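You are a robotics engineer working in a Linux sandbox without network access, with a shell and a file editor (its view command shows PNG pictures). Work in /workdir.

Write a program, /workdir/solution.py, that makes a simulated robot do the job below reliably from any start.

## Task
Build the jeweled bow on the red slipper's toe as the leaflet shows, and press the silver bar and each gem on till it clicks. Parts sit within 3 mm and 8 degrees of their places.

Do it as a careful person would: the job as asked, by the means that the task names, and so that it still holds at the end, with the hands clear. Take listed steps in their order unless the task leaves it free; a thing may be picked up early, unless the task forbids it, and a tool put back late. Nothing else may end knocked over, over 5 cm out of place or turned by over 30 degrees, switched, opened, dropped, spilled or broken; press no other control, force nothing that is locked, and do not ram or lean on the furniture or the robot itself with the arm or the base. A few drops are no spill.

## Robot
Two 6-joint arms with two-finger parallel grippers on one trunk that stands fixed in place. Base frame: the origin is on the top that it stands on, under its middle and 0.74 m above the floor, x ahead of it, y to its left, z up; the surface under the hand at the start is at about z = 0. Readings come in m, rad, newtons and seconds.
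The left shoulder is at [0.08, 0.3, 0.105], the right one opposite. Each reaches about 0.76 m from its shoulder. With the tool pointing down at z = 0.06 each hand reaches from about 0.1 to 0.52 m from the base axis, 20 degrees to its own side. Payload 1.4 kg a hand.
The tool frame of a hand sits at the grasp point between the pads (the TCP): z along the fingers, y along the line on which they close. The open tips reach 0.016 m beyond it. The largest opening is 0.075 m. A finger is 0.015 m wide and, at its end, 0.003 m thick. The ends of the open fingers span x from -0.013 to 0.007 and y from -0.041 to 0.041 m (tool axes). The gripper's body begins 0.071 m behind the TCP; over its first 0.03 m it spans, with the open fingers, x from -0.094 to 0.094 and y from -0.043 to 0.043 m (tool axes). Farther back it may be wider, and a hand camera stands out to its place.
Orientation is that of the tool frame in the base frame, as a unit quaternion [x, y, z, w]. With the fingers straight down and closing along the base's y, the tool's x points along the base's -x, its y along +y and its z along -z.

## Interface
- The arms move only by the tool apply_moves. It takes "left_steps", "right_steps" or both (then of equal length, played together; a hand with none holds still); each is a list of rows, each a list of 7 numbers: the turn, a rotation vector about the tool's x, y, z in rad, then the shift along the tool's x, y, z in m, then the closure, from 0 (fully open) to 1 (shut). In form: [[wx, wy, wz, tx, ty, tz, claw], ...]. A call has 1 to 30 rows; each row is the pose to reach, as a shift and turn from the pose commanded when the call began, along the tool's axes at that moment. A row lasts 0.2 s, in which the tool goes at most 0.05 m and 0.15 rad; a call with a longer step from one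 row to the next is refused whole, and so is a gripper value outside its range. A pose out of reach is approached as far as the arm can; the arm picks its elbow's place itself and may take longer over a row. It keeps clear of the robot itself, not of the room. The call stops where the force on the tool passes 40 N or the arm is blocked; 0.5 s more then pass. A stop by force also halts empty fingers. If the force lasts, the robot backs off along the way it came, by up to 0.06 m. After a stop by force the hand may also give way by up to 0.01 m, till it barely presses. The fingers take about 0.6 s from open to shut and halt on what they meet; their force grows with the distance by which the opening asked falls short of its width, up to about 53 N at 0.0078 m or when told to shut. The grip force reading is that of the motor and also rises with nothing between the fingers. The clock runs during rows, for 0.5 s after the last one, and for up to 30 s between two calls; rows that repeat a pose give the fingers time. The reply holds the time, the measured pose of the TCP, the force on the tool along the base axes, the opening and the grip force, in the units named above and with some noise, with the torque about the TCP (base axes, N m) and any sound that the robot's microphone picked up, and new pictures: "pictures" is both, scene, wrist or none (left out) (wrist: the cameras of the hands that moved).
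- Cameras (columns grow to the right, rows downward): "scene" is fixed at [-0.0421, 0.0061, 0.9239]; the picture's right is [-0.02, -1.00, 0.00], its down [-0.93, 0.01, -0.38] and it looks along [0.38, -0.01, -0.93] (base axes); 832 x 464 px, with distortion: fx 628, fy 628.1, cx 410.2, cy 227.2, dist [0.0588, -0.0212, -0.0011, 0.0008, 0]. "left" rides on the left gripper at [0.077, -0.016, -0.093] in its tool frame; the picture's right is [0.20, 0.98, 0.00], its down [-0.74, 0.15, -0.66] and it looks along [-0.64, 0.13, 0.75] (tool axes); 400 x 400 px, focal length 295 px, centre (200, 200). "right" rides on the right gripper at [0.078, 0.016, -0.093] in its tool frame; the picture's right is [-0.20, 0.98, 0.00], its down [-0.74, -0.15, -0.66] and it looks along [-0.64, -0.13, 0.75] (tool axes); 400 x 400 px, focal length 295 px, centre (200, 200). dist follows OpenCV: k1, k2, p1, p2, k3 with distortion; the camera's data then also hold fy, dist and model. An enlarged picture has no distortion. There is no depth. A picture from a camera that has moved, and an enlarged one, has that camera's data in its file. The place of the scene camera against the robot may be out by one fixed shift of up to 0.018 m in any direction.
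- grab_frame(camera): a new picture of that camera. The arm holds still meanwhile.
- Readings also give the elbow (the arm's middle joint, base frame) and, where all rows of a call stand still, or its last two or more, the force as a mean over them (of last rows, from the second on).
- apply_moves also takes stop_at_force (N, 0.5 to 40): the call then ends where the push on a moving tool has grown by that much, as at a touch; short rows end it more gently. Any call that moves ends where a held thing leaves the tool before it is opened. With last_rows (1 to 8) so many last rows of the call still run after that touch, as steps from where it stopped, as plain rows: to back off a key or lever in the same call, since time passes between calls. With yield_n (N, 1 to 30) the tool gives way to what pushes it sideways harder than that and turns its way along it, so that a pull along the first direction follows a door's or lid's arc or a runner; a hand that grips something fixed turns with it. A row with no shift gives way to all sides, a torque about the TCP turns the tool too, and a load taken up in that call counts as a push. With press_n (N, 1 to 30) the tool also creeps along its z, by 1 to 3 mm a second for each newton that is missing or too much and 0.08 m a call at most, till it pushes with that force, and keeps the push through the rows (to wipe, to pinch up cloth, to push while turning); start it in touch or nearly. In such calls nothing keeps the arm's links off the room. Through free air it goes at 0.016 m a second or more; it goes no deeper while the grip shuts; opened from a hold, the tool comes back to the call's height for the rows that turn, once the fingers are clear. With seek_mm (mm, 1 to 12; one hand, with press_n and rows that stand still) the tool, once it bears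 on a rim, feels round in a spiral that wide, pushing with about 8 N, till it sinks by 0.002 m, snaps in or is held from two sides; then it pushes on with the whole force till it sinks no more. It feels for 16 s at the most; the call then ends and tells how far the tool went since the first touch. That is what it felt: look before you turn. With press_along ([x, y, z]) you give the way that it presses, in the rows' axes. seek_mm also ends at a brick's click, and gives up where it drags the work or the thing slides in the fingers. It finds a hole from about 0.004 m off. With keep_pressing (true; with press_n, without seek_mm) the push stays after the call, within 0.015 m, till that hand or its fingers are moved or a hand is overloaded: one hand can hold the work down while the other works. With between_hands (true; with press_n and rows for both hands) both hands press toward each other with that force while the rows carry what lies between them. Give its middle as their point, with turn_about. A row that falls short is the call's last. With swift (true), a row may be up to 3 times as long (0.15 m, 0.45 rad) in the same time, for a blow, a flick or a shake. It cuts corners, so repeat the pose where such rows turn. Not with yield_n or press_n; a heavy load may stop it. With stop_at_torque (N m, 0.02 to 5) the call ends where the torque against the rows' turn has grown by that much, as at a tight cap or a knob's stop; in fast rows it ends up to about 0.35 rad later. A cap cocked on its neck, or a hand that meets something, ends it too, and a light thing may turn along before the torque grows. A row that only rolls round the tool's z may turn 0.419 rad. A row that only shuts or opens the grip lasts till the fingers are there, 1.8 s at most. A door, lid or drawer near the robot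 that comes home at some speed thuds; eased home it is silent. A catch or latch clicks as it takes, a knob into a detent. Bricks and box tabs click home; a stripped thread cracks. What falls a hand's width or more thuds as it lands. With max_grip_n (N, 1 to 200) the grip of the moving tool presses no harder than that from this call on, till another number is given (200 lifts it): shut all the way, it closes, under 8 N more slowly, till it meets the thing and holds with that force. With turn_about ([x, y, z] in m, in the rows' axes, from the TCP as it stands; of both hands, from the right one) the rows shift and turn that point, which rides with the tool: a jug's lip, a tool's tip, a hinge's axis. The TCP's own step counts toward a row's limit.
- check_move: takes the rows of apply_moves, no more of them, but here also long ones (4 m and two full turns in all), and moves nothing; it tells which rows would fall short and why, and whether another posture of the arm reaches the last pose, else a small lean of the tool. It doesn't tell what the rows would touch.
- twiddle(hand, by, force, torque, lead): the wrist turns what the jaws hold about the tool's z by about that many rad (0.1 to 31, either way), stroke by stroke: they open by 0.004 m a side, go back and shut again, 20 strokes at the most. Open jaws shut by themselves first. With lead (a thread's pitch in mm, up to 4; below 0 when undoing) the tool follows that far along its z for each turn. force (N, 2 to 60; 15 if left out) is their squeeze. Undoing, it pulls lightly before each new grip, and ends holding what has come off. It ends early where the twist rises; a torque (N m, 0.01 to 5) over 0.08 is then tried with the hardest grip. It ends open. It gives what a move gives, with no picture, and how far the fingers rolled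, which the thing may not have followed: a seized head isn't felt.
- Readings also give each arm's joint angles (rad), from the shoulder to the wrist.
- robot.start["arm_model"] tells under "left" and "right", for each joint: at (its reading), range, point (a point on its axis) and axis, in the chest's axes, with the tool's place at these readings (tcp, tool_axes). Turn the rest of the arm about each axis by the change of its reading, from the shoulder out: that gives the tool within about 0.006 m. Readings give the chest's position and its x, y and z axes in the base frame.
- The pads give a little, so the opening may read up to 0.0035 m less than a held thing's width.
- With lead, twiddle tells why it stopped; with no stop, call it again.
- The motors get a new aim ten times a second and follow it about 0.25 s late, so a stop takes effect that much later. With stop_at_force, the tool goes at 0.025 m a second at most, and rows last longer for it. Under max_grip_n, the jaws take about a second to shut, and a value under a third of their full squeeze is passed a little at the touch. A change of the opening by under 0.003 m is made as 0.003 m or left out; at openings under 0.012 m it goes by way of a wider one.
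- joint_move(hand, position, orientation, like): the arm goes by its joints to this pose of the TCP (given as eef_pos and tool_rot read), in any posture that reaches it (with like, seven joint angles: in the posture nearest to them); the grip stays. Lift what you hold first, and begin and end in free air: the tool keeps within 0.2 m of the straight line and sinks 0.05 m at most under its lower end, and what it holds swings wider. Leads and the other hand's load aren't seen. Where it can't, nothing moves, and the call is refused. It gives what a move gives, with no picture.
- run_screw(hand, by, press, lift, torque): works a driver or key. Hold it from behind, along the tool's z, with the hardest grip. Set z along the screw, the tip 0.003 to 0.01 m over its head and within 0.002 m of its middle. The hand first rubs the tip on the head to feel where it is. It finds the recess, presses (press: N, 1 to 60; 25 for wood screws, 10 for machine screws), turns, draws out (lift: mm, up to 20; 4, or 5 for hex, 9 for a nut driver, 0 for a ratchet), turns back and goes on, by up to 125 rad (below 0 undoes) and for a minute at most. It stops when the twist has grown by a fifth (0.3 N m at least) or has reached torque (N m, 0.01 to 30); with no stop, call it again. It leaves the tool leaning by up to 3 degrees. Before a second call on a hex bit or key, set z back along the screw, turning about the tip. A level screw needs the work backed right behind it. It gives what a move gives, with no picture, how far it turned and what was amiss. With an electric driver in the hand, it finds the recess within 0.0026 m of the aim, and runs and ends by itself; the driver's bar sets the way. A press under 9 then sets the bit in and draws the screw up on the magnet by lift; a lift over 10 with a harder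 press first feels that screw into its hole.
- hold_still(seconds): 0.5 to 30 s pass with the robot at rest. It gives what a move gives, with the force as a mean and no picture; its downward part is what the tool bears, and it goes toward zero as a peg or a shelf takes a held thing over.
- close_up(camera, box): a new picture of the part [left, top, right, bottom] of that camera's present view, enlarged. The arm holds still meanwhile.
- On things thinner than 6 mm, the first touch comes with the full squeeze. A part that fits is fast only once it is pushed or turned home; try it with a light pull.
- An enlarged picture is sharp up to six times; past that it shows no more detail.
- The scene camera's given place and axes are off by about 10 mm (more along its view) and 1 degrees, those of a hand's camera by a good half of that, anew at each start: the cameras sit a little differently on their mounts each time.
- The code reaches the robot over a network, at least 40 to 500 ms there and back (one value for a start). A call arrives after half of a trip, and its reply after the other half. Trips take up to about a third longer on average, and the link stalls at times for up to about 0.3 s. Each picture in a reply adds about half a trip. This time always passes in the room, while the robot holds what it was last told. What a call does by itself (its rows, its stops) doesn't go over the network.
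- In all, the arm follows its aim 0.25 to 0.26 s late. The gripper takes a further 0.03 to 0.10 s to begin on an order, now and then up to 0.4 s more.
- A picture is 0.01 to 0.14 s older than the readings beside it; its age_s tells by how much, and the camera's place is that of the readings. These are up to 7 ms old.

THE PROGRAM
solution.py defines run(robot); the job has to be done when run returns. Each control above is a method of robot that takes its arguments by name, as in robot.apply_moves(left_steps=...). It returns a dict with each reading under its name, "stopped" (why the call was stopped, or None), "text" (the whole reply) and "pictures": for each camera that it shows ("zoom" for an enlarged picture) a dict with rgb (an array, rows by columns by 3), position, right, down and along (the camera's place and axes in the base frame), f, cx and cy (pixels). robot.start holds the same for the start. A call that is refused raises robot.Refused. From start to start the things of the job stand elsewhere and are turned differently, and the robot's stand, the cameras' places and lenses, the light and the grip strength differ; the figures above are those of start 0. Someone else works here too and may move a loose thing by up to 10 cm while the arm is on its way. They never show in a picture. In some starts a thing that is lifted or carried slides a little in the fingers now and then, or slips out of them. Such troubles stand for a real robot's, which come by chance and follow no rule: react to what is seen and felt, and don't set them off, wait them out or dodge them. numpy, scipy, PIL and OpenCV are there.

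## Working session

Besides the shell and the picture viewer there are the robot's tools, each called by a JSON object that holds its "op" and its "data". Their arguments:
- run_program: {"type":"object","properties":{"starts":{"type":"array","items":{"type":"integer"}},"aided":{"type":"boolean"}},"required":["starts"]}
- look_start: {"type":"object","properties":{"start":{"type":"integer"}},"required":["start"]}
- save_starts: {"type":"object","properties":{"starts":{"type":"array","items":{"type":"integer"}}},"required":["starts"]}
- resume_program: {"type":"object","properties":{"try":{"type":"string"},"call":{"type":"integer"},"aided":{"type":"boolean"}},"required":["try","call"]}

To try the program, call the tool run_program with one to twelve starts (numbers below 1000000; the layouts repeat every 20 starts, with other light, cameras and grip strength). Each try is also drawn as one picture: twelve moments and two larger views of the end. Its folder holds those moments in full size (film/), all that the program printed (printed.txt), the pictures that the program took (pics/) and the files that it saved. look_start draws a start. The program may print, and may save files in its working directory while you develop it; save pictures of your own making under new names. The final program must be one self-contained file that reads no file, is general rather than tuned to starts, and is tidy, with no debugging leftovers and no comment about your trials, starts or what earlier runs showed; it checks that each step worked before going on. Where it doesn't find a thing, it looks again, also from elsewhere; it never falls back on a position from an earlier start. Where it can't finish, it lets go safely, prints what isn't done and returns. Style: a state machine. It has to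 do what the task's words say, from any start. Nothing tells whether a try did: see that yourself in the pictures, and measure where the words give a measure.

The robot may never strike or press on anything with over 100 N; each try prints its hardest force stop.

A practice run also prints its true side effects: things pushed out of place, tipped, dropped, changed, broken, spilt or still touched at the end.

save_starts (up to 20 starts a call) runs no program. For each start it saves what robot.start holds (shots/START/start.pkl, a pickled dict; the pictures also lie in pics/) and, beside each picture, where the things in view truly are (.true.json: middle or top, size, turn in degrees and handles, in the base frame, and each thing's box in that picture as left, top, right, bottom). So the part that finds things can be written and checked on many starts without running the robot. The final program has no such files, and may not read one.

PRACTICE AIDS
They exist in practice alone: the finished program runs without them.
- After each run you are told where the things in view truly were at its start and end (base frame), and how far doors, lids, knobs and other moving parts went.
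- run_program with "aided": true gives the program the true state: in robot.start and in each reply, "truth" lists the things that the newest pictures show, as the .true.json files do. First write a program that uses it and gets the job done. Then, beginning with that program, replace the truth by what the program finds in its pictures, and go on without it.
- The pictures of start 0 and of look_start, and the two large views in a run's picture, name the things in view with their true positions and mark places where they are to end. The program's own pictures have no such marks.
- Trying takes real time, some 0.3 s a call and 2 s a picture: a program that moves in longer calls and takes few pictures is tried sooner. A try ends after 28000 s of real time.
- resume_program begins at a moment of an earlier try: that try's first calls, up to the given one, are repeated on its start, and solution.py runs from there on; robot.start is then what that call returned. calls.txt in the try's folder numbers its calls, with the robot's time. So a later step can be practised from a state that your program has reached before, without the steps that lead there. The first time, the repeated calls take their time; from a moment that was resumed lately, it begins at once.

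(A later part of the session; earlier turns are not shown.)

{"op": "run_program", "data": {"starts": [503,502,507,509,510,514,517,518,519,600,603,604]}}

```text
start 503: the program ran to its end; ended at 480 s after 202 calls; force stops 0; side effects: none; picture: runs/038_start503/film.png
truly, at the start (base frame, m): ribbon tail piece middle [0.195, 0.435, 0.023], turned -90.0 degrees; large bow middle [0.325, 0.5, 0.024], turned -90.0 degrees; small bow middle [0.335, 0.12, 0.023], turned -90.0 degrees; setting bar middle [0.21, 0.53, 0.024], turned 0.0 degrees; square gem middle [0.242, 0.189, 0.021], turned 122.0 degrees; round gem middle [0.212, 0.069, 0.021], turned 155.0 degrees; round gem middle [0.093, 0.127, 0.006], turned 58.0 degrees; round gem middle [0.3, 0.017, 0.006], turned -155.0 degrees; round gem middle [0.369, 0.381, 0.018], turned -95.0 degrees; bow leaflet middle [0.501, 0.324, 0.133], turned -89.0 degrees; flat glitter slipper middle [0.26, 0.31, 0.048], turned -90.0 degrees; bow work board middle [0.26, 0.31, 0.014], turned -90.0 degrees
truly, at the end (base frame, m): ribbon tail piece middle [0.18, 0.313, 0.064], turned -91.0 degrees; large bow middle [0.2, 0.312, 0.07], turned -91.0 degrees; small bow middle [0.2, 0.313, 0.077], turned 89.0 degrees; setting bar middle [0.2, 0.312, 0.085], turned 89.0 degrees; square gem middle [0.2, 0.312, 0.092], turned -92.0 degrees; round gem middle [0.201, 0.332, 0.092], turned -166.0 degrees; round gem middle [0.2, 0.293, 0.092], turned 104.0 degrees; round gem middle [0.199, 0.275, 0.092], turned 104.0 degrees; flat glitter slipper middle [0.262, 0.311, 0.048], turned -91.0 degrees; bow work board middle [0.26, 0.31, 0.014], turned -90.0 degrees; bow leaflet middle [0.501, 0.324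, 0.133], turned -89.0 degrees

start 502: the program ran to its end; ended at 479 s after 208 calls; force stops 0; side effects: none; picture: runs/038_start502/film.png
truly, at the start (base frame, m): ribbon tail piece middle [0.295, 0.335, 0.023], turned -90.0 degrees; large bow middle [0.425, 0.4, 0.024], turned -90.0 degrees; small bow middle [0.435, 0.02, 0.023], turned -90.0 degrees; setting bar middle [0.31, 0.43, 0.024], turned 0.0 degrees; square gem middle [0.409, 0.286, 0.018], turned -69.0 degrees; round gem middle [0.233, -0.019, 0.006], turned -88.0 degrees; flat glitter slipper middle [0.36, 0.21, 0.048], turned -90.0 degrees; bow work board middle [0.36, 0.21, 0.014], turned -90.0 degrees; bow leaflet middle [0.607, 0.225, 0.133], turned -86.0 degrees
truly, at the end (base frame, m): ribbon tail piece middle [0.279, 0.206, 0.064], turned -89.0 degrees; large bow middle [0.3, 0.206, 0.07], turned -89.0 degrees; small bow middle [0.3, 0.206, 0.077], turned -89.0 degrees; setting bar middle [0.299, 0.207, 0.085], turned -90.0 degrees; square gem middle [0.299, 0.207, 0.092], turned 0.0 degrees; round gem middle [0.299, 0.187, 0.092], turned -75.0 degrees; round gem middle [0.299, 0.226, 0.092], turned -104.0 degrees; round gem middle [0.299, 0.244, 0.092], turned -165.0 degrees; round gem middle [0.3, 0.17, 0.092], turned -136.0 degrees; flat glitter slipper middle [0.361, 0.207, 0.048], turned -89.0 degrees; bow work board middle [0.36, 0.21, 0.014], turned -90.0 degrees; bow leaflet middle [0.607, 0.225, 0.133], turned -86.0 degrees

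start 507: the program ran to its end; ended at 620 s after 255 calls; force stops 0; side effects: none; picture: runs/038_start507/film.png
truly, at the start (base frame, m): ribbon tail piece middle [0.295, 0.335, 0.023], turned -90.0 degrees; large bow middle [0.425, 0.4, 0.024], turned -90.0 degrees; small bow middle [0.435, 0.02, 0.023], turned -90.0 degrees; setting bar middle [0.31, 0.43, 0.024], turned 0.0 degrees; round gem middle [0.268, 0.019, 0.021], turned 157.0 degrees; round gem middle [0.32, -0.018, 0.021], turned -66.0 degrees; round gem middle [0.395, -0.115, 0.006], turned -45.0 degrees; round gem middle [0.476, -0.003, 0.018], turned -168.0 degrees; flat glitter slipper middle [0.36, 0.21, 0.048], turned -90.0 degrees; bow work board middle [0.36, 0.21, 0.014], turned -90.0 degrees; bow leaflet middle [0.62, 0.23, 0.133], turned -88.0 degrees
truly, at the end (base frame, m): ribbon tail piece middle [0.279, 0.211, 0.064], turned -91.0 degrees; large bow middle [0.299, 0.21, 0.07], turned -91.0 degrees; small bow middle [0.299, 0.21, 0.077], turned -91.0 degrees; setting bar middle [0.299, 0.21, 0.085], turned -91.0 degrees; square gem middle [0.299, 0.21, 0.092], turned -1.0 degrees; round gem middle [0.299, 0.191, 0.092], turned -137.0 degrees; round gem middle [0.299, 0.23, 0.092], turned 134.0 degrees; round gem middle [0.298, 0.173, 0.092], turned -136.0 degrees; round gem middle [0.299, 0.247, 0.092], turned -167.0 degrees; flat glitter slipper middle [0.361, 0.209, 0.048], turned -91.0 degrees; bow work board middle [0.36, 0.21, 0.014], turned -90.0 degrees; bow leaflet middle [0.62, 0.23, 0.133], turned -88.0 degrees

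start 509: the program ran to its end; ended at 462 s after 200 calls; force stops 0; side effects: none; picture: runs/038_start509/film.png
truly, at the start (base frame, m): ribbon tail piece middle [0.295, 0.385, 0.023], turned -90.0 degrees; large bow middle [0.425, 0.45, 0.024], turned -90.0 degrees; small bow middle [0.435, 0.07, 0.023], turned -90.0 degrees; setting bar middle [0.31, 0.48, 0.024], turned 0.0 degrees; square gem middle [0.341, 0.157, 0.021], turned -26.0 degrees; round gem middle [0.292, -0.012, 0.018], turned 65.0 degrees; round gem middle [0.285, 0.173, 0.018], turned 119.0 degrees; round gem middle [0.259, 0.111, 0.021], turned -95.0 degrees; round gem middle [0.369, 0.347, 0.018], turned 110.0 degrees; flat glitter slipper middle [0.36, 0.26, 0.048], turned -90.0 degrees; bow work board middle [0.36, 0.26, 0.014], turned -90.0 degrees; bow leaflet middle [0.619, 0.347, 0.133], turned -90.0 degrees
truly, at the end (base frame, m): ribbon tail piece middle [0.278, 0.26, 0.064], turned -92.0 degrees; large bow middle [0.298, 0.26, 0.07], turned -91.0 degrees; small bow middle [0.298, 0.26, 0.077], turned -91.0 degrees; setting bar middle [0.298, 0.26, 0.085], turned -90.0 degrees; square gem middle [0.298, 0.26, 0.092], turned -90.0 degrees; round gem middle [0.298, 0.28, 0.092], turned 104.0 degrees; round gem middle [0.298, 0.241, 0.092], turned 104.0 degrees; round gem middle [0.298, 0.297, 0.092], turned -45.0 degrees; round gem middle [0.298, 0.223, 0.092], turned 105.0 degrees; flat glitter slipper middle [0.36, 0.26, 0.048], turned -90.0 degrees; bow work board middle [0.36, 0.26, 0.014], turned -90.0 degrees; bow leaflet middle [0.619, 0.347, 0.133], turned -90.0 degrees
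Setback: the hand did not get the green gem

start 510: the program ran to its end; ended at 491 s after 216 calls; force stops 0; side effects: none; picture: runs/038_start510/film.png
truly, at the start (base frame, m): ribbon tail piece middle [0.295, 0.335, 0.023], turned -90.0 degrees; large bow middle [0.425, 0.4, 0.024], turned -90.0 degrees; small bow middle [0.435, 0.02, 0.023], turned -90.0 degrees; setting bar middle [0.31, 0.43, 0.024], turned 0.0 degrees; square gem middle [0.396, 0.102, 0.018], turned 90.0 degrees; round gem middle [0.439, -0.069, 0.018], turned 4.0 degrees; round gem middle [0.313, 0.103, 0.021], turned -117.0 degrees; flat glitter slipper middle [0.36, 0.21, 0.048], turned -90.0 degrees; bow work board middle [0.36, 0.21, 0.014], turned -90.0 degrees; bow leaflet middle [0.621, 0.251, 0.133], turned -92.0 degrees
truly, at the end (base frame, m): ribbon tail piece middle [0.278, 0.209, 0.064], turned -90.0 degrees; large bow middle [0.298, 0.209, 0.07], turned -90.0 degrees; small bow middle [0.298, 0.209, 0.077], turned -90.0 degrees; setting bar middle [0.298, 0.21, 0.085], turned -90.0 degrees; square gem middle [0.298, 0.21, 0.092], turned 180.0 degrees; round gem middle [0.298, 0.229, 0.092], turned 15.0 degrees; round gem middle [0.298, 0.19, 0.092], turned 30.0 degrees; round gem middle [0.298, 0.173, 0.092], turned -15.0 degrees; round gem middle [0.298, 0.247, 0.092], turned 45.0 degrees; flat glitter slipper middle [0.36, 0.209, 0.048], turned -90.0 degrees; bow work board middle [0.36, 0.21, 0.014], turned -90.0 degrees; bow leaflet middle [0.621, 0.251, 0.133], turned -92.0 degrees

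start 514: the program ran to its end; ended at 438 s after 194 calls; force stops 0; side effects: none; picture: runs/038_start514/film.png
truly, at the start (base frame, m): ribbon tail piece middle [0.295, 0.385, 0.023], turned -90.0 degrees; large bow middle [0.425, 0.45, 0.024], turned -90.0 degrees; small bow middle [0.435, 0.07, 0.023], turned -90.0 degrees; setting bar middle [0.31, 0.48, 0.024], turned 0.0 degrees; square gem middle [0.381, 0.101, 0.018], turned -11.0 degrees; round gem middle [0.292, 0.179, 0.018], turned -29.0 degrees; round gem middle [0.413, 0.358, 0.018], turned 12.0 degrees; flat glitter slipper middle [0.36, 0.26, 0.048], turned -90.0 degrees; bow work board middle [0.36, 0.26, 0.014], turned -90.0 degrees; bow leaflet middle [0.601, 0.294, 0.133], turned -91.0 degrees
truly, at the end (base frame, m): ribbon tail piece middle [0.28, 0.258, 0.064], turned -90.0 degrees; large bow middle [0.3, 0.258, 0.07], turned -90.0 degrees; small bow middle [0.299, 0.258, 0.077], turned -90.0 degrees; setting bar middle [0.299, 0.258, 0.085], turned -90.0 degrees; square gem middle [0.299, 0.258, 0.092], turned -90.0 degrees; round gem middle [0.299, 0.278, 0.092], turned 165.0 degrees; round gem middle [0.299, 0.239, 0.092], turned 104.0 degrees; round gem middle [0.299, 0.221, 0.092], turned -165.0 degrees; round gem middle [0.299, 0.295, 0.092], turned 15.0 degrees; flat glitter slipper middle [0.361, 0.259, 0.048], turned -90.0 degrees; bow work board middle [0.36, 0.26, 0.014], turned -90.0 degrees; bow leaflet middle [0.601, 0.294, 0.133], turned -91.0 degrees

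start 517: the program ran to its end; ended at 480 s after 210 calls; force stops 0; side effects: none; picture: runs/038_start517/film.png
truly, at the start (base frame, m): ribbon tail piece middle [0.295, 0.435, 0.023], turned -90.0 degrees; large bow middle [0.425, 0.5, 0.024], turned -90.0 degrees; small bow middle [0.435, 0.12, 0.023], turned -90.0 degrees; setting bar middle [0.31, 0.53, 0.024], turned 0.0 degrees; square gem middle [0.331, 0.228, 0.018], turned 46.0 degrees; round gem middle [0.426, -0.025, 0.006], turned 43.0 degrees; round gem middle [0.257, 0.172, 0.021], turned -114.0 degrees; round gem middle [0.373, 0.008, 0.006], turned 135.0 degrees; round gem middle [0.365, 0.384, 0.018], turned -128.0 degrees; flat glitter slipper middle [0.36, 0.31, 0.048], turned -90.0 degrees; bow work board middle [0.36, 0.31, 0.014], turned -90.0 degrees
truly, at the end (base frame, m): ribbon tail piece middle [0.279, 0.311, 0.064], turned -91.0 degrees; large bow middle [0.299, 0.31, 0.07], turned -91.0 degrees; small bow middle [0.299, 0.31, 0.077], turned -91.0 degrees; setting bar middle [0.299, 0.311, 0.085], turned -90.0 degrees; square gem middle [0.299, 0.311, 0.092], turned -1.0 degrees; round gem middle [0.299, 0.33, 0.092], turned -75.0 degrees; round gem middle [0.299, 0.291, 0.092], turned -75.0 degrees; round gem middle [0.298, 0.274, 0.092], turned 44.0 degrees; round gem middle [0.299, 0.348, 0.092], turned -45.0 degrees; flat glitter slipper middle [0.361, 0.31, 0.048], turned -90.0 degrees; bow work board middle [0.36, 0.31, 0.014], turned -90.0 degrees

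start 518: the program ran to its end; ended at 467 s after 193 calls; force stops 0; side effects: none; picture: runs/038_start518/film.png
truly, at the start (base frame, m): ribbon tail piece middle [0.245, 0.285, 0.023], turned -90.0 degrees; large bow middle [0.375, 0.35, 0.024], turned -90.0 degrees; small bow middle [0.385, -0.03, 0.023], turned -90.0 degrees; setting bar middle [0.26, 0.38, 0.024], turned 0.0 degrees; square gem middle [0.361, 0.073, 0.018], turned -108.0 degrees; round gem middle [0.193, -0.02, 0.018], turned 57.0 degrees; round gem middle [0.235, -0.058, 0.021], turned 127.0 degrees; round gem middle [0.261, -0.103, 0.018], turned 77.0 degrees; round gem middle [0.427, 0.001, 0.018], turned 28.0 degrees; flat glitter slipper middle [0.31, 0.16, 0.048], turned -90.0 degrees; bow work board middle [0.31, 0.16, 0.014], turned -90.0 degrees; bow leaflet middle [0.571, 0.08, 0.133], turned -88.0 degrees
truly, at the end (base frame, m): ribbon tail piece middle [0.229, 0.16, 0.064], turned -91.0 degrees; large bow middle [0.249, 0.16, 0.07], turned 89.0 degrees; small bow middle [0.249, 0.16, 0.077], turned -91.0 degrees; setting bar middle [0.249, 0.16, 0.085], turned -90.0 degrees; square gem middle [0.249, 0.16, 0.092], turned 179.0 degrees; round gem middle [0.249, 0.14, 0.092], turned 44.0 degrees; round gem middle [0.249, 0.179, 0.092], turned -45.0 degrees; round gem middle [0.249, 0.197, 0.092], turned 135.0 degrees; round gem middle [0.249, 0.123, 0.092], turned -136.0 degrees; flat glitter slipper middle [0.311, 0.159, 0.048], turned -91.0 degrees; bow work board middle [0.31, 0.16, 0.014], turned -90.0 degrees; bow leaflet middle [0.571, 0.08, 0.133], turned -88.0 degrees

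start 519: the program ran to its end; ended at 511 s after 216 calls; force stops 0; side effects: none; picture: runs/038_start519/film.png
truly, at the start (base frame, m): ribbon tail piece middle [0.295, 0.335, 0.023], turned -90.0 degrees; large bow middle [0.425, 0.4, 0.024], turned -90.0 degrees; small bow middle [0.435, 0.02, 0.023], turned -90.0 degrees; setting bar middle [0.31, 0.43, 0.024], turned 0.0 degrees; square gem middle [0.398, 0.097, 0.018], turned -144.0 degrees; round gem middle [0.428, -0.091, 0.006], turned -49.0 degrees; round gem middle [0.386, -0.039, 0.018], turned 149.0 degrees; round gem middle [0.413, 0.315, 0.018], turned -64.0 degrees; flat glitter slipper middle [0.36, 0.21, 0.048], turned -90.0 degrees; bow work board middle [0.36, 0.21, 0.014], turned -90.0 degrees; bow leaflet middle [0.606, 0.26, 0.133], turned -87.0 degrees
truly, at the end (base frame, m): ribbon tail piece middle [0.279, 0.209, 0.064], turned -91.0 degrees; large bow middle [0.299, 0.208, 0.07], turned -90.0 degrees; small bow middle [0.299, 0.208, 0.077], turned -90.0 degrees; setting bar middle [0.299, 0.209, 0.085], turned -89.0 degrees; square gem middle [0.299, 0.209, 0.092], turned 1.0 degrees; round gem middle [0.299, 0.189, 0.092], turned -75.0 degrees; round gem middle [0.299, 0.228, 0.092], turned 16.0 degrees; round gem middle [0.299, 0.172, 0.092], turned -74.0 degrees; round gem middle [0.298, 0.246, 0.092], turned 46.0 degrees; flat glitter slipper middle [0.361, 0.209, 0.048], turned -90.0 degrees; bow work board middle [0.36, 0.21, 0.014], turned -90.0 degrees; bow leaflet middle [0.606, 0.26, 0.133], turned -87.0 degrees

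start 600: the program ran to its end; ended at 539 s after 206 calls; force stops 0; side effects: none; picture: runs/038_start600/film.png
truly, at the start (base frame, m): ribbon tail piece middle [0.295, 0.135, 0.023], turned -90.0 degrees; large bow middle [0.425, 0.2, 0.024], turned -90.0 degrees; small bow middle [0.435, -0.18, 0.023], turned -90.0 degrees; setting bar middle [0.31, 0.23, 0.024], turned 0.0 degrees; square gem middle [0.361, -0.061, 0.018], turned 27.0 degrees; round gem middle [0.225, -0.272, 0.006], turned -150.0 degrees; round gem middle [0.267, -0.159, 0.021], turned 159.0 degrees; round gem middle [0.477, -0.252, 0.018], turned -75.0 degrees; round gem middle [0.471, 0.075, 0.018], turned 159.0 degrees; bow leaflet middle [0.614, 0.104, 0.133], turned -86.0 degrees; flat glitter slipper middle [0.36, 0.01, 0.048], turned -90.0 degrees; bow work board middle [0.36, 0.01, 0.014], turned -90.0 degrees
truly, at the end (base frame, m): ribbon tail piece middle [0.277, 0.009, 0.064], turned -90.0 degrees; large bow middle [0.297, 0.008, 0.07], turned 90.0 degrees; small bow middle [0.297, 0.008, 0.077], turned -90.0 degrees; setting bar middle [0.297, 0.009, 0.085], turned -90.0 degrees; square gem middle [0.297, 0.009, 0.092], turned -1.0 degrees; round gem middle [0.297, -0.011, 0.092], turned -105.0 degrees; round gem middle [0.298, 0.028, 0.092], turned -105.0 degrees; round gem middle [0.297, -0.028, 0.092], turned -75.0 degrees; round gem middle [0.298, 0.046, 0.092], turned -15.0 degrees; flat glitter slipper middle [0.359, 0.009, 0.048], turned -90.0 degrees; bow work board middle [0.36, 0.01, 0.014], turned -90.0 degrees; bow leaflet middle [0.614, 0.104, 0.133], turned -86.0 degrees

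start 603: the program ran to its end; ended at 605 s after 225 calls; force stops 0; side effects: none; picture: runs/038_start603/film.png
truly, at the start (base frame, m): ribbon tail piece middle [0.195, 0.435, 0.023], turned -90.0 degrees; large bow middle [0.325, 0.5, 0.024], turned -90.0 degrees; small bow middle [0.335, 0.12, 0.023], turned -90.0 degrees; setting bar middle [0.21, 0.53, 0.024], turned 0.0 degrees; square gem middle [0.242, 0.189, 0.021], turned 122.0 degrees; round gem middle [0.212, 0.069, 0.021], turned 155.0 degrees; round gem middle [0.093, 0.127, 0.006], turned 58.0 degrees; round gem middle [0.3, 0.017, 0.006], turned -155.0 degrees; round gem middle [0.369, 0.381, 0.018], turned -95.0 degrees; bow leaflet middle [0.501, 0.324, 0.133], turned -89.0 degrees; flat glitter slipper middle [0.26, 0.31, 0.048], turned -90.0 degrees; bow work board middle [0.26, 0.31, 0.014], turned -90.0 degrees
truly, at the end (base frame, m): ribbon tail piece middle [0.177, 0.312, 0.064], turned -91.0 degrees; large bow middle [0.197, 0.312, 0.07], turned -91.0 degrees; small bow middle [0.197, 0.312, 0.077], turned 89.0 degrees; setting bar middle [0.197, 0.313, 0.085], turned 90.0 degrees; square gem middle [0.197, 0.313, 0.092], turned -90.0 degrees; round gem middle [0.197, 0.332, 0.092], turned 15.0 degrees; round gem middle [0.197, 0.293, 0.092], turned 135.0 degrees; round gem middle [0.197, 0.35, 0.092], turned 16.0 degrees; round gem middle [0.197, 0.276, 0.092], turned 45.0 degrees; flat glitter slipper middle [0.259, 0.312, 0.048], turned -91.0 degrees; bow work board middle [0.26, 0.31, 0.014], turned -90.0 degrees; bow leaflet middle [0.501, 0.324, 0.133], turned -89.0 degrees

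start 604: the program ran to its end; ended at 592 s after 240 calls; force stops 0; side effects: none; picture: runs/038_start604/film.png
truly, at the start (base frame, m): ribbon tail piece middle [0.295, 0.435, 0.023], turned -90.0 degrees; large bow middle [0.425, 0.5, 0.024], turned -90.0 degrees; small bow middle [0.435, 0.12, 0.023], turned -90.0 degrees; setting bar middle [0.31, 0.53, 0.024], turned 0.0 degrees; square gem middle [0.496, 0.146, 0.006], turned 159.0 degrees; round gem middle [0.231, 0.13, 0.006], turned 45.0 degrees; round gem middle [0.363, 0.036, 0.018], turned -132.0 degrees; round gem middle [0.421, 0.044, 0.018], turned 162.0 degrees; round gem middle [0.404, 0.39, 0.018], turned -85.0 degrees; flat glitter slipper middle [0.36, 0.31, 0.048], turned -90.0 degrees; bow work board middle [0.36, 0.31, 0.014], turned -90.0 degrees
truly, at the end (base frame, m): ribbon tail piece middle [0.278, 0.309, 0.064], turned -90.0 degrees; large bow middle [0.298, 0.31, 0.07], turned -90.0 degrees; small bow middle [0.298, 0.309, 0.077], turned -90.0 degrees; setting bar middle [0.297, 0.309, 0.085], turned -92.0 degrees; square gem middle [0.297, 0.309, 0.092], turned 178.0 degrees; round gem middle [0.298, 0.329, 0.092], turned -47.0 degrees; round gem middle [0.297, 0.29, 0.092], turned -77.0 degrees; round gem middle [0.296, 0.272, 0.092], turned 163.0 degrees; round gem middle [0.298, 0.346, 0.092], turned 74.0 degrees; flat glitter slipper middle [0.359, 0.31, 0.048], turned -90.0 degrees; bow work board middle [0.36, 0.31, 0.014], turned -90.0 degrees
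Setback: the left arm was stopped: stopped in row 5 (left hand): the held thing left the tool; the commanded pose is now the measured one
```

```bash
cd /workdir && cp -r src keep/src_038 && for s in 503 509 604 507 603 600; do echo "== $s"; grep -n '!!' runs/038_start$s/trace.txt | head; cat runs/038_start$s/printed.txt | tail -3; done
```

```text
== 503
== 509
203:  !! Trouble('the hand did not get the green gem')
Setback: the hand did not get the green gem
== 604
110:  !! Trouble('the left arm was stopped: stopped in row 5 (left hand): the held thing left the tool; the commanded pose is now the measured one')
Setback: the left arm was stopped: stopped in row 5 (left hand): the held thing left the tool; the commanded pose is now the measured one
== 507
== 603
== 600
```

View /workdir/runs/038_start503/film.png

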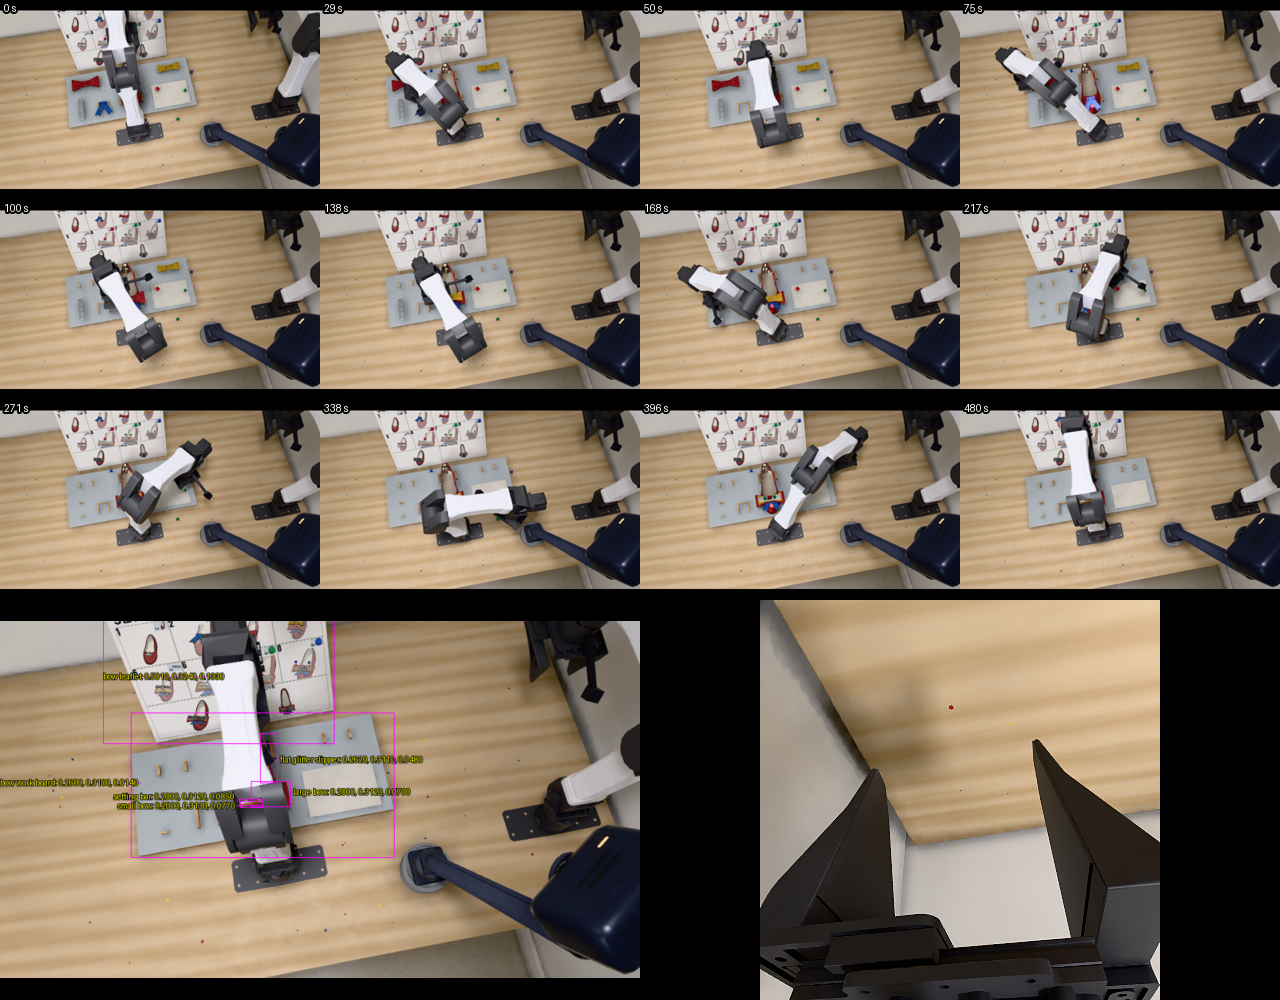

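```bash
cd /workdir && ls runs/038_start503/pics | tail -6; tail -25 runs/038_start503/trace.txt; sed -n 95,150p runs/038_start604/trace.txt
```

```text
230_left.json
230_left.png
231_zoom.json
231_zoom.png
232_zoom.json
232_zoom.png
   look o062 left 1.00 249 moved [-0.   -0.53 -0.01 -0.08  0.   -0.09] 
   held o063 0.87 149 moved [-0.18  0.15  0.2  -0.19 -1.24  0.05] at [-0.92  0.15 21.42]
   stack o064 0.84 176 plate [-59.95   1.59  -1.02]
INSERT step 8 #193 t 458
   settle #194 l to [-60.69 -35.17 111.43] off [ 0.99 -0.16  0.28 -0.07 -0.24 -0.14] F [-0.2 -1.9  0.7] w 11.3 
   settle #195 l to [-60.69 -35.17 111.43] off [-0.68  0.93 -0.15  0.25  0.24  0.11] F [0.9 0.8 0.3] w 11.3 
   settle #196 l to [-60.69 -35.17 107.43] off [-0.29 -0.48  0.73 -0.08 -0.07  0.02] F [-0.1  1.5 -1.3] w 11.3 
PRESS step 8 #196 t 467
     push #197 [ 0.23 -0.42 -1.21  0.11  0.05  0.07] F [ 1.2  0.5 10.7] w 11.3  
     push #198 [ 0.16  0.01 -3.15  0.2   0.29  0.24] F [ 0.  -1.1 16.1] w 11.3  snap
     push #199 [ 0.24  0.72 -1.56  0.11 -0.27  0.23] F [-0.4 -1.2  0.1] w 11.3  
RELEASE step 8 #199 t 472
   line #201 l to [-60.74 -35.03 131.  ] off [-1.24  0.59 -1.71  0.09  0.07 -0.13] F [-0.2  1.9 -2.1] w 20.3 
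FINISH step 9 #201 t 475
   travel #202 l to [ 42.36 -14.19 194.08] off [-4.06 -0.53 -0.1   0.47  0.26 -1.01] F [-2.9 -0.2 -2.8] w 20.3 
ribbon True [-79.95   1.94  64.5 ]
large bow True [-59.95   1.59  70.5 ]
small bow True [-59.95   1.59  77.  ]
silver bar True [-59.95   1.59  84.  ]
red gem True [-59.95   1.59  91.75]
green gem True [-59.6   20.98  91.75]
green gem True [-60.29 -17.81  91.75]
blue gem True [-59.28  38.78  91.75]
blue gem True [-60.61 -35.61  91.75]
END step 9 calls 202 pics 65 t 480.4 cpu 40 real 677
   settle #62 l to [-61.94  -1.88 123.71] off [-0.33  0.1  -0.62  0.01  0.19  0.17] F [ 0.   0.5 -1.4] w 60.0 
   look o022 left 0.95 207 moved [-0.45  0.06  0.04 -0.01 -0.04 -0.05] 
   stack o023 0.86 183 plate [-62.77  -0.86  -0.86]
THINK step 3 #63 t 153
   plan left cost 0.2 tool x [-1.  0.  0.] z [ 0.  0. -1.] open 30 seat x [0.01 1.   0.  ] 0.2s
APPROACH step 3 #63 t 153
   travel #64 l to [-50.  220.   67.7] off [ 1.99 -0.39  5.49  0.79 -0.45 -0.63] F [0.9 0.5 0.7] w 30.0 
   look o024 left 1.00 178 moved [ 0.53 -0.95  0.29 -0.06 -0.05 -0.15] 
   thing o025 silver bar 0.76 189 moved [ 0.13 -0.21  0.02 -0.   -0.05  0.08] at [-49.87 219.79  24.02] tilt 0 yaw 90
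PICK step 3 #66 t 160
   settle #67 l to [-49.89 219.79  49.72] off [ 0.45 -0.25  0.63  0.09 -0.17 -0.16] F [-1.5 -0.5  0.5] w 30.0 
   settle #68 l to [-49.89 219.79  37.72] off [ 0.01 -0.2   1.37  0.09 -0.18 -0.04] F [-2.4  0.3 -1.2] w 30.0 
   line #70 l to [-49.89 219.79  67.72] off [-0.06 -0.38 -7.37 -0.59  0.73  0.05] F [ 0.3 -1.1 -2.4] w 19.2 
BRING step 3 #70 t 170
   #71 HEARD None STOPPED stopped in row 5 (left hand): the held thing left the tool; the commanded pose is now the measured one w 0.0
  !! Trouble('the left arm was stopped: stopped in row 5 (left hand): the held thing left the tool; the commanded pose is now the measured one')
RECOVER step 3 #71 t 173
LOCATE step 3 #72 t 174
   travel #73 l to [-64.63 217.89 106.58] off [ 1.71 -1.64 -1.88 -0.07  0.82 -0.43] F [2.8 2.9 0.7] w 49.5 
   look o026 left 1.00 199 moved [-0.12  0.56  0.04  0.03 -0.    0.09] 
   hunt bar [-50.85 216.35  17.62   0.04   5.38  88.51] 0.6s
   thing o027 silver bar 0.94 236 moved [ 0.18 -0.08  2.18  1.84 -3.26 -0.43] at [-50.66 216.38  23.8 ] tilt 2 yaw 88
   thing o028 silver bar 0.94 236 moved [-0.07  0.09 -0.03 -0.01  0.07 -0.02] at [-50.74 216.36  23.97] tilt 0 yaw 88
THINK step 3 #74 t 176
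   plan left cost 3.2 tool x [-1.    0.03  0.  ] z [-0. -0. -1.] open 30 seat x [0.01 1.   0.  ] 0.1s
APPROACH step 3 #74 t 176
   travel #75 l to [-50.72 216.37  67.67] off [-1.54  0.71  1.98 -0.1  -0.94  0.1 ] F [-3.3 -1.6 -1. ] w 29.4 
   look o029 left 1.00 135 moved [ 0.46  0.18 -0.12  0.03 -0.    0.01] 
   thing o030 silver bar 0.77 192 moved [ 0.19  0.03  0.01 -0.   -0.03  0.19] at [-50.55 216.4   23.98] tilt 0 yaw 88
PICK step 3 #77 t 180
   settle #78 l to [-50.54 216.4   49.68] off [ 1.05  0.59  2.34  0.24 -0.28 -0.1 ] F [1.2 0.8 0.3] w 29.4 
   settle #79 l to [-50.54 216.4   37.68] off [-0.26 -0.6  -1.31 -0.09  0.06  0.01] F [-0.9  0.4  0.7] w 29.4 
   line #81 l to [-50.54 216.4   67.68] off [-1.9  -2.47 -9.86 -0.81  1.01 -0.23] F [-0.1  0.4 -3. ] w 19.2 
BRING step 3 #81 t 190
   travel #82 l to [-62.77  -0.72 122.49] off [ 1.05 -0.24 -3.   -0.16  0.51  0.81] F [2.5 0.6 0. ] w 19.2 
ALIGN step 3 #82 t 196
   settle #83 l to [-62.77  -0.72 107.49] off [-1.41 -0.11 -2.15 -0.01  0.34  0.34] F [-2.7  0.  -1.2] w 19.2 
   look o031 left 0.97 173 moved [-0.1  -0.32 -0.03 -0.01  0.04 -0.06] 
   held o032 0.94 223 moved [ 1.28 -0.06 -0.66 -0.17 -0.63  0.37] at [ 1.12 -0.06 15.83]
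   stack o033 0.87 148 plate [-63.05  -0.61  -1.21]
INSERT step 3 #84 t 199
   settle #85 l to [-62.97  -1.92 101.81] off [ 0.58 -0.25 -0.14 -0.23 -0.18 -0.08] F [ 0.7  0.4 -0.6] w 19.2 
   feel #86 [ 0.15 -1.22 -2.81 -0.31  0.54 -0.23] F [-0.8  1.   0.4]
PRESS step 3 #86 t 206
     push #87 [-0.51 -0.79 -1.44 -0.31  0.18 -0.07] F [-0.4  0.1 10.2] w 19.2  
     push #88 [-0.61 -0.96 -2.6  -0.38  0.41  0.06] F [ 1.2  0.5 16.9] w 19.2  
     push #89 [-1.45 -0.82 -6.08 -0.39  1.05 -0.04] F [-0.7  1.7 22.1] w 19.2  snap
     push #90 [ 0.27  0.36 -1.08  0.02 -0.14  0.12] F [-0.6  0.9  1.6] w 19.2  
RELEASE step 3 #90 t 214
   line #92 l to [-62.07  -2.71 122.45] off [-0.47  0.14 -2.12  0.07  0.53 -0.14] F [-0.1  0.8 -2.2] w 28.2 
LOCATE step 4 #92 t 218
   travel #93 l to [ 141.59 -165.41   71.58] off [ 1.23  2.67  3.45  0.3  -0.86 -0.19] F [-5.7  3.6 -2.6] w 50.4 
   look o034 left 0.94 177 moved [-0.58  0.69  0.42  0.05 -0.16  0.02] 
   gem_pose red gem 1 mid [ 136.51 -164.02    6.25] tilt 180 az -0 miss 0.33 lead 0.20
   thing o035 red gem 0.96 214 moved [-0.14  0.09  0.    0.01  0.04  1.2 ] at [ 136.37 -163.93    6.25] tilt 180 yaw 159
THINK step 4 #94 t 222
```

```bash
cd /workdir && cat build.py && cat src/a_base.py src/b_kin.py src/c_shapes.py
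```

```text
import sys,glob
files=sys.argv[1:] or sorted(glob.glob('src/*.py'))
txt=''.join(open(f).read() for f in files)
open('solution.py','w').write(txt.rstrip()+'\n')
compile(txt,'solution.py','exec')
import re
from functools import lru_cache

import numpy as np
import cv2
from scipy.spatial import ConvexHull
from scipy.spatial.distance import cdist
from scipy.spatial.transform import Rotation

MM = 1e-3
DEG = np.pi / 180
UP = np.array([0.0, 0.0, 1.0])
COMPASS = np.array([(np.cos(a), np.sin(a)) for a in np.arange(0, 360, 10) * DEG])


# ---------------------------------------------------------------- rigid motions

def unit(v):
    v = np.asarray(v, float)
    return v / np.maximum(np.linalg.norm(v, axis=-1, keepdims=True), 1e-12)


def wrap(a, period=2 * np.pi):
    return (a + period / 2) % period - period / 2


def rot(v):
    return Rotation.from_rotvec(np.array(v, float)).as_matrix()


def rotvec(R):
    return Rotation.from_matrix(R).as_rotvec()


def frame(R=None, p=(0, 0, 0)):
    T = np.eye(4)
    if R is not None:
        T[:3, :3] = R
    T[:3, 3] = p
    return T


def frames(R, p):
    T = np.tile(np.eye(4), (len(R), 1, 1))
    T[:, :3, :3], T[:, :3, 3] = R, p
    return T


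def flat(x, y, z=0.0, yaw=0.0):
    return frame(rot([0, 0, yaw]), (x, y, z))


def inv(T):
    return frame(T[:3, :3].T, -T[:3, :3].T @ T[:3, 3])


def carry(T, X):
    return np.asarray(X) @ T[:3, :3].T + T[:3, 3]


def shifted(T, d):
    T = T.copy()
    T[..., :3, 3] += d
    return T


def lifted(T, height):
    return shifted(T, np.multiply.outer(height, UP))


def step(x):
    """The motion with rotation vector x[:3] and shift x[3:]."""
    return frame(rot(x[:3]), x[3:])


def unstep(T):
    return np.r_[rotvec(T[:3, :3]), T[:3, 3]]


def adjoint(T):
    """Takes a small step in the axes of T into the axes in which T is given."""
    A = np.kron(np.eye(2), T[:3, :3])
    A[3:, :3] = np.cross(T[:3, 3], T[:3, :3].T).T
    return A


def between(A, B, s):
    R = A[:3, :3] @ rot(s * rotvec(A[:3, :3].T @ B[:3, :3]))
    return frame(R, A[:3, 3] + s * (B[:3, 3] - A[:3, 3]))


def apart(A, B):
    """Distance and angle between two poses."""
    x = unstep(inv(A) @ B)
    return np.linalg.norm(x[3:]), np.linalg.norm(x[:3])


def grid(*axes):
    """Every combination of the values on these axes, one in a row."""
    return np.stack(np.meshgrid(*axes, indexing="ij"), -1).reshape(-1, len(axes))


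def yaw_of(T):
    return np.arctan2(T[1, 0], T[0, 0])


def tilt_of(T):
    return np.arccos(np.clip(T[2, 2], -1, 1))


# ---------------------------------------------------------------- kinematics

JOINTS = [0, 1, 3, 4, 5, 6]


class Chain:
    """One arm: base swivel, three pitch joints, wrist swing and wrist roll."""

    def __init__(self, start, side):
        model = start["arm_model"][side]
        chest = frame(np.array(start["chest axes"], float).T, start["chest position"])
        self.at = np.array(model["at"])[JOINTS]
        self.range = np.array(model["range"])[JOINTS]
        self.point = carry(chest, np.array(model["point"])[JOINTS])
        self.axis = unit(np.array(model["axis"])[JOINTS] @ chest[:3, :3].T)
        self.home = chest @ frame(rot(rotvec(np.array(model["tool_axes"]).T)), model["tcp"])
        p, a = self.point, self.axis
        self.base = p[0]
        along = np.linalg.lstsq(np.c_[a[4], -a[5]], p[5] - p[4], rcond=None)[0]
        wrist = p[4] + along[0] * a[4]
        self.wrist = carry(inv(self.home), wrist)
        out = unit((wrist - self.base) * [1, 1, 0])
        plane = [np.array([(x - self.base) @ out, x[2]]) for x in (p[1], p[2], p[3], wrist)]
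        self.shoulder = plane[0]
        self.links = np.linalg.norm(np.diff(plane, axis=0), axis=1)
        self.zero = self._angles(self.home[None])[0]
        probe = np.array([self.forward(self.at + d) for d in 0.01 * np.eye(6)])
        self.sign = np.sign(np.diag(self._angles(probe) - self.zero))

    def frames(self, q):
        """How each link has moved from the model's posture."""
        T, out = np.eye(4), []
        for R, p in zip(rot(self.axis * (q - self.at)[:, None]), self.point):
            T = T @ frame(R, p - R @ p)
            out.append(T)
        return out

    def forward(self, q):
        return self.frames(q)[-1] @ self.home

    def axes(self, q):
        moved = self.frames(q)
        return (np.array([T[:3, :3] @ a for T, a in zip(moved, self.axis)]),
                np.array([carry(T, p) for T, p in zip(moved, self.point)]))

    def jacobian(self, q, at):
        """Turn (rows 0 to 2) and shift of the point `at` for each joint, in base axes."""
        a, p = self.axes(q)
        return np.vstack([a.T, np.cross(a, at - p).T])

    def _angles(self, T):
        x, z = T[:, :3, 0], T[:, :3, 2]
        wrist = T[:, :3, :3] @ self.wrist + T[:, :3, 3]
        out = unit((wrist - self.base) * [1, 1, 0])
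        side = np.cross(UP, out)
        swing = np.sum(z * side, 1)
        link = unit(z - swing[:, None] * side)
        ahead = np.cross(side, link)
        roll = np.arctan2(np.sum(np.cross(ahead, x) * z, 1), np.sum(ahead * x, 1))
        upper, fore, last = self.links
        r = np.sum((wrist - last * link - self.base) * out, 1) - self.shoulder[0]
        h = wrist[:, 2] - last * link[:, 2] - self.shoulder[1]
        with np.errstate(invalid="ignore"):
            bend = np.arccos((r * r + h * h - upper ** 2 - fore ** 2) / (2 * upper * fore))
        first = np.arctan2(r, h) - np.arctan2(fore * np.sin(bend), upper + fore * np.cos(bend))
        third = np.arctan2(np.sum(link * out, 1), link[:, 2]) % (2 * np.pi)
        return np.c_[np.arctan2(out[:, 1], out[:, 0]), first, bend, third - first - bend,
                     np.arcsin(np.clip(swing, -1, 1)), roll]

    def inverse(self, T):
        """Joint angles (elbow up) for one pose or a stack of poses; nan out of reach."""
        T = np.asarray(T)
        q = self.at + self.sign * (self._angles(T.reshape(-1, 4, 4)) - self.zero)
        return q.reshape(T.shape[:-2] + (6,))


# ---------------------------------------------------------------- shapes

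# Shares of red, green and blue in each surface, with the board's grey as white.
TINTS = {
    "board": (0.333, 0.333, 0.333), "pad": (0.354, 0.333, 0.313), "wood": (0.44, 0.33, 0.23),
    "silver": (0.34, 0.328, 0.332), "paper": (0.35, 0.33, 0.32), "finger": (0.34, 0.33, 0.33),
    "red": (0.69, 0.16, 0.15), "gold": (0.556, 0.403, 0.041), "blue": (0.09, 0.29, 0.62),
    "green": (0.06, 0.68, 0.26), "other": (0.333, 0.333, 0.333),
}
PAINT = {name: i for i, name in enumerate(TINTS)}
TINT = np.array(list(TINTS.values()))


class Shape:
    """Convex pieces, each given as (corners in mm, paint) or (corners, paint, False) if its
    outline is too rough to be measured. Glossy faces mirror their background when seen aslant."""

    def __init__(self, pieces, glossy=False):
        self.glossy = glossy
        planes, ends, faces, spans, owner, self.first, self.corners = [], [], [], [], [], [], []
        for k, piece in enumerate(pieces):
            X = np.asarray(piece[0], float) * MM
            hull = ConvexHull(X)
            keep = np.unique(np.round(hull.equations * [1, 1, 1, 1e3], 3), axis=0, return_index=True)[1]
            self.first.append(len(planes))
            self.corners.append(X[hull.vertices])
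            planes.extend(hull.equations[keep])
            for i, others in enumerate(hull.neighbors if len(piece) == 2 else []):
                for c, j in enumerate(others):
                    n, m = hull.equations[i, :3], hull.equations[j, :3]
                    if j > i and n @ m < 0.9999:
                        a, b = X[np.delete(hull.simplices[i], c)]
                        cuts = np.linspace(a, b, int(np.linalg.norm(b - a) / 0.012) + 2)
                        on = np.abs(X @ hull.equations[[i, j], :3].T + hull.equations[[i, j], 3]) < 1e-6
                        away = np.linalg.norm(np.cross(X - a, unit(b - a)), axis=1)
                        for pair in zip(cuts, cuts[1:]):
                            ends.append(pair)
                            spans.append((on * away[:, None]).max(0))
                            faces.append((n, m))
                            owner.append(k)
        self.planes = np.array(planes)
        self.paint = np.array([PAINT[piece[1]] for piece in pieces])
        self.ends = np.array(ends).reshape(-1, 2, 3)
        self.faces = np.array(faces).reshape(-1, 2, 3)
        self.spans = np.array(spans).reshape(-1, 2)
        self.owner = np.array(owner, int)
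        self.points = np.vstack(self.corners)
        self.low, self.high = self.points.min(0), self.points.max(0)
        self.middle = (self.low + self.high) / 2

    def cast(self, eye, rays):
        """Where each ray first meets the shape (in ray lengths) and the paint there."""
        gap = eye @ self.planes[:, :3].T + self.planes[:, 3]
        rate = rays @ self.planes[:, :3].T
        t = -gap / np.where(np.abs(rate) < 1e-12, 1e-12, rate)
        enter = np.maximum.reduceat(np.where(rate <= -1e-12, t, 0.0), self.first, axis=1)
        leave = np.minimum.reduceat(np.where(rate > -1e-12, t, np.inf), self.first, axis=1)
        enter[enter >= leave] = np.inf
        return enter.min(1), self.paint[enter.argmin(1)]

    def distance(self, X):
        """A lower bound on how far each point is from the shape; negative inside."""
        out = np.maximum(self.low - X, X - self.high).max(1)
        near = out < 0.07
        gaps = X[near] @ self.planes[:, :3].T + self.planes[:, 3]
        out[near] = np.maximum(out[near], np.maximum.reduceat(gaps, self.first, axis=1).min(1))
        return out


def prism(outline, low, high):
    return [(x, y, z) for x, y in outline for z in (low, high)]


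def block(x0, x1, y0, y1, z0, z1):
    return prism([(x0, y0), (x1, y0), (x1, y1), (x0, y1)], z0, z1)


def ring(x, y, radius, z, sides=20):
    a = np.arange(sides) * 2 * np.pi / sides
    return [(x + radius * c, y + radius * s, z) for c, s in zip(np.cos(a), np.sin(a))]


def mirrored(points):
    return [(p[0], -p[1], *p[2:]) for p in points]


def rounded(outline, radii):
    """A convex outline with its corners rounded."""
    P, out = np.array(outline, float), []
    for before, p, after, r in zip(np.roll(P, 1, 0), P, np.roll(P, -1, 0), radii):
        u, v = unit(before - p), unit(after - p)
        centre = p + unit(u + v) * r / np.sqrt((1 - u @ v) / 2)
        a, b = (p + w * ((centre - p) @ w) - centre for w in (u, v))
        out += [centre + r * unit(a + s * (b - a)) for s in np.linspace(0, 1, 5)] if r else [p]
    return out


def bow_shape(waist, length, width, thickness, paint):
    wing = prism(rounded([(waist, 17), (width, length), (-width, length), (-waist, 17)], [0, 4, 4, 0]),
                 0, thickness)
    return Shape([(block(-waist, waist, -17, 17, 0, thickness), paint), (wing, paint), (mirrored(wing), paint)],
                 glossy=True)


def ribbon_shape():
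    halves = [prism(o, 0, 5) for o in ([(-4, 0), (-4, 17), (-44, 40), (-41, 27), (-12, 2)],
                                       [(-4, 0), (-4, 5), (-41, 27), (-52, 20), (-12, 0)])]
    pieces = [block(-4, 12, -17, 17, 0, 5)] + halves + [mirrored(h) for h in halves]
    return Shape([(p, "blue") for p in pieces], glossy=True)


def bar_shape():
    """Its sides mirror what lies under it, so they are drawn in under its upper rim."""
    rim = prism(rounded([(10, 45.7), (-10, 45.7), (-10, -45.7), (10, -45.7)], [4] * 4), 4.3, 5.3)
    pieces = [rim + block(-5, 5, -39, 39, 0, 0), block(-9.6, 9.6, -9.6, 9.6, 5.3, 8)]
    for y, r in ((19.4, 8.6), (37.2, 8.1)):
        pieces += [ring(0, s * y, r, 5.3) + ring(0, s * y, r, 8) for s in (1, -1)]
    return Shape([(p, "silver") for p in pieces])


def round_gem_shape(r, paint):
    levels = [(r - 1.3, 0), (r, 1.3), (r, 8.5), (0.82 * r, 10.9), (0.5 * r, 12.5)]
    return Shape([(sum((ring(0, 0, a, z, 12) for a, z in levels), []), paint)], glossy=True)


def square_gem_shape():
    levels = [(6.7, 0), (8, 1.3), (8, 8.5), (6.6, 10.9), (4, 12.5)]
    return Shape([(sum((block(-a, a, -a, a, z, z) for a, z in levels), []), "red")], glossy=True)


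def holder_pieces():
    """The blocks around the slipper and the rails on which the flat parts lie."""
    blocks = [block(-61.8, -32.2, 44.8, 54.4, 12, 27.9), block(45.5, 84.8, 33.7, 43.4, 12, 27.9)]
    rails = [block(x0, x1, y - 3, y + 3, 12, 20) for x0, x1, y in (
        (-85, -33, 103), (-85, -33, 147), (53, 77, 160), (53, 77, 220), (63, 87, -160), (63, 87, -220))]
    rails += [block(x - 3, x + 3, y0, y1, 12, 20) for x, y0, y1 in ((-20, 213, 227), (-80, 213, 227), (-37, 113, 137))]
    return [(b, "wood") for b in blocks + [mirrored(b) for b in blocks]] + [(r, "wood", False) for r in rails]


def board_shape():
    return Shape([(block(-119.75, 119.75, -279.75, 279.75, 11.2, 11.6), "board"),
                  (block(-119.75, 119.75, -279.75, 279.75, 0, 11.2), "wood", False),
                  (block(-104.7, 4.7, -254.7, -95.3, 14.7, 14.9), "pad"),
                  (block(-104.5, 4.5, -254.5, -95.5, 11.6, 14.7), "board", False)] + holder_pieces())


def slipper_shape():
    """In the frame of the plate's top, midway between the pins."""
    def vamp(x, half, top):
        return [(x, s * half * a, z) for s in (1, -1)
                for a, z in ((1, -50), (1, (top - 50) / 2), (0.8, top - 0.2 * (top + 50)), (0.35, top))]

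    toe = vamp(-51, 6, -35) + vamp(-43, 19, -26) + vamp(-26, 30, -16) + vamp(-6, 38, -8) + vamp(20, 41, -4)
    cuts = [block(x, x, inner, outer, -50, top) for x, inner, outer, top in (
        (20, 15, 40, -7), (35, 29.5, 38, -8), (80, 25.5, 33, -6), (125, 20, 28, 8), (160, 8, 20, 14), (176, 0, 7, 15))]
    walls = [a + b for a, b in zip(cuts, cuts[1:])]
    pins = [ring(0, y, 2.5, 0) + ring(0, y, 2.5, 20.5) + ring(0, y, 1.2, 22) for y in (11, -11)]
    return Shape([(toe, "red", False), (block(-10.8, 10.8, -18, 18, -14, -0.3), "silver")]
                 + [(p, "silver") for p in pins] + [(w, "other", False) for w in walls + [mirrored(w) for w in walls]])


def leaflet_shape():
    """In the frame of the middle of its lower edge; it leans back along x."""
    side = [(0, 2), (3, 0), (186.5, 262.5), (183.5, 264.5)]
    return Shape([([(x, y, z) for x, z in side for y in (-210, 210)], "paper")])


def finger_shape(side):
    """In the tool's axes, with its pad at y = 0 and its back toward `side`."""
    cuts = [block(a, b, side * inner, side * outer, z, z) for z, a, b, inner, outer in (
        (16, -5.6, 5.4, 0, 2.8), (2.3, -17.7, 5.5, 0, 5.2), (-11.2, -29.4, 5.5, 0.76, 7.6),
        (-45, -59.7, 7.2, 2.8, 20), (-53, -94, 9, 2.8, 25), (-64, -94, 9, 2.8, 25))]
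    pieces = [(a + b, "finger") for a, b in zip(cuts, cuts[1:])]
    return Shape(pieces[:3] + [piece + (False,) for piece in pieces[3:]])


def hand_parts(width):
    return [(FINGERS[0], flat(0, width / 2)), (FINGERS[1], flat(0, -width / 2)), (PALM, np.eye(4))]


FINGERS = finger_shape(1), finger_shape(-1)
PALM = Shape([(block(-96, 12, -45, 45, -101, -54), "finger", False)])
POST = Shape([(ring(0, 0, 58, 0) + ring(0, 0, 58, 110), "other", False),
              (ring(0, 0, 45, 90) + ring(-180, 0, 45, 580), "other", False)])
HOLDERS = Shape(holder_pieces())
LEAFLET = leaflet_shape()
TABLE = Shape([(block(-300, 900, -900, 1200, -30, 0), "wood", False)])
BOARD = board_shape()
SLIPPER = slipper_shape()
INSOLE = Shape([(prism([(20, -38), (20, 38), (125, 25), (170, 9), (170, -9), (125, -25)], -50, -45), "other", False)])
```

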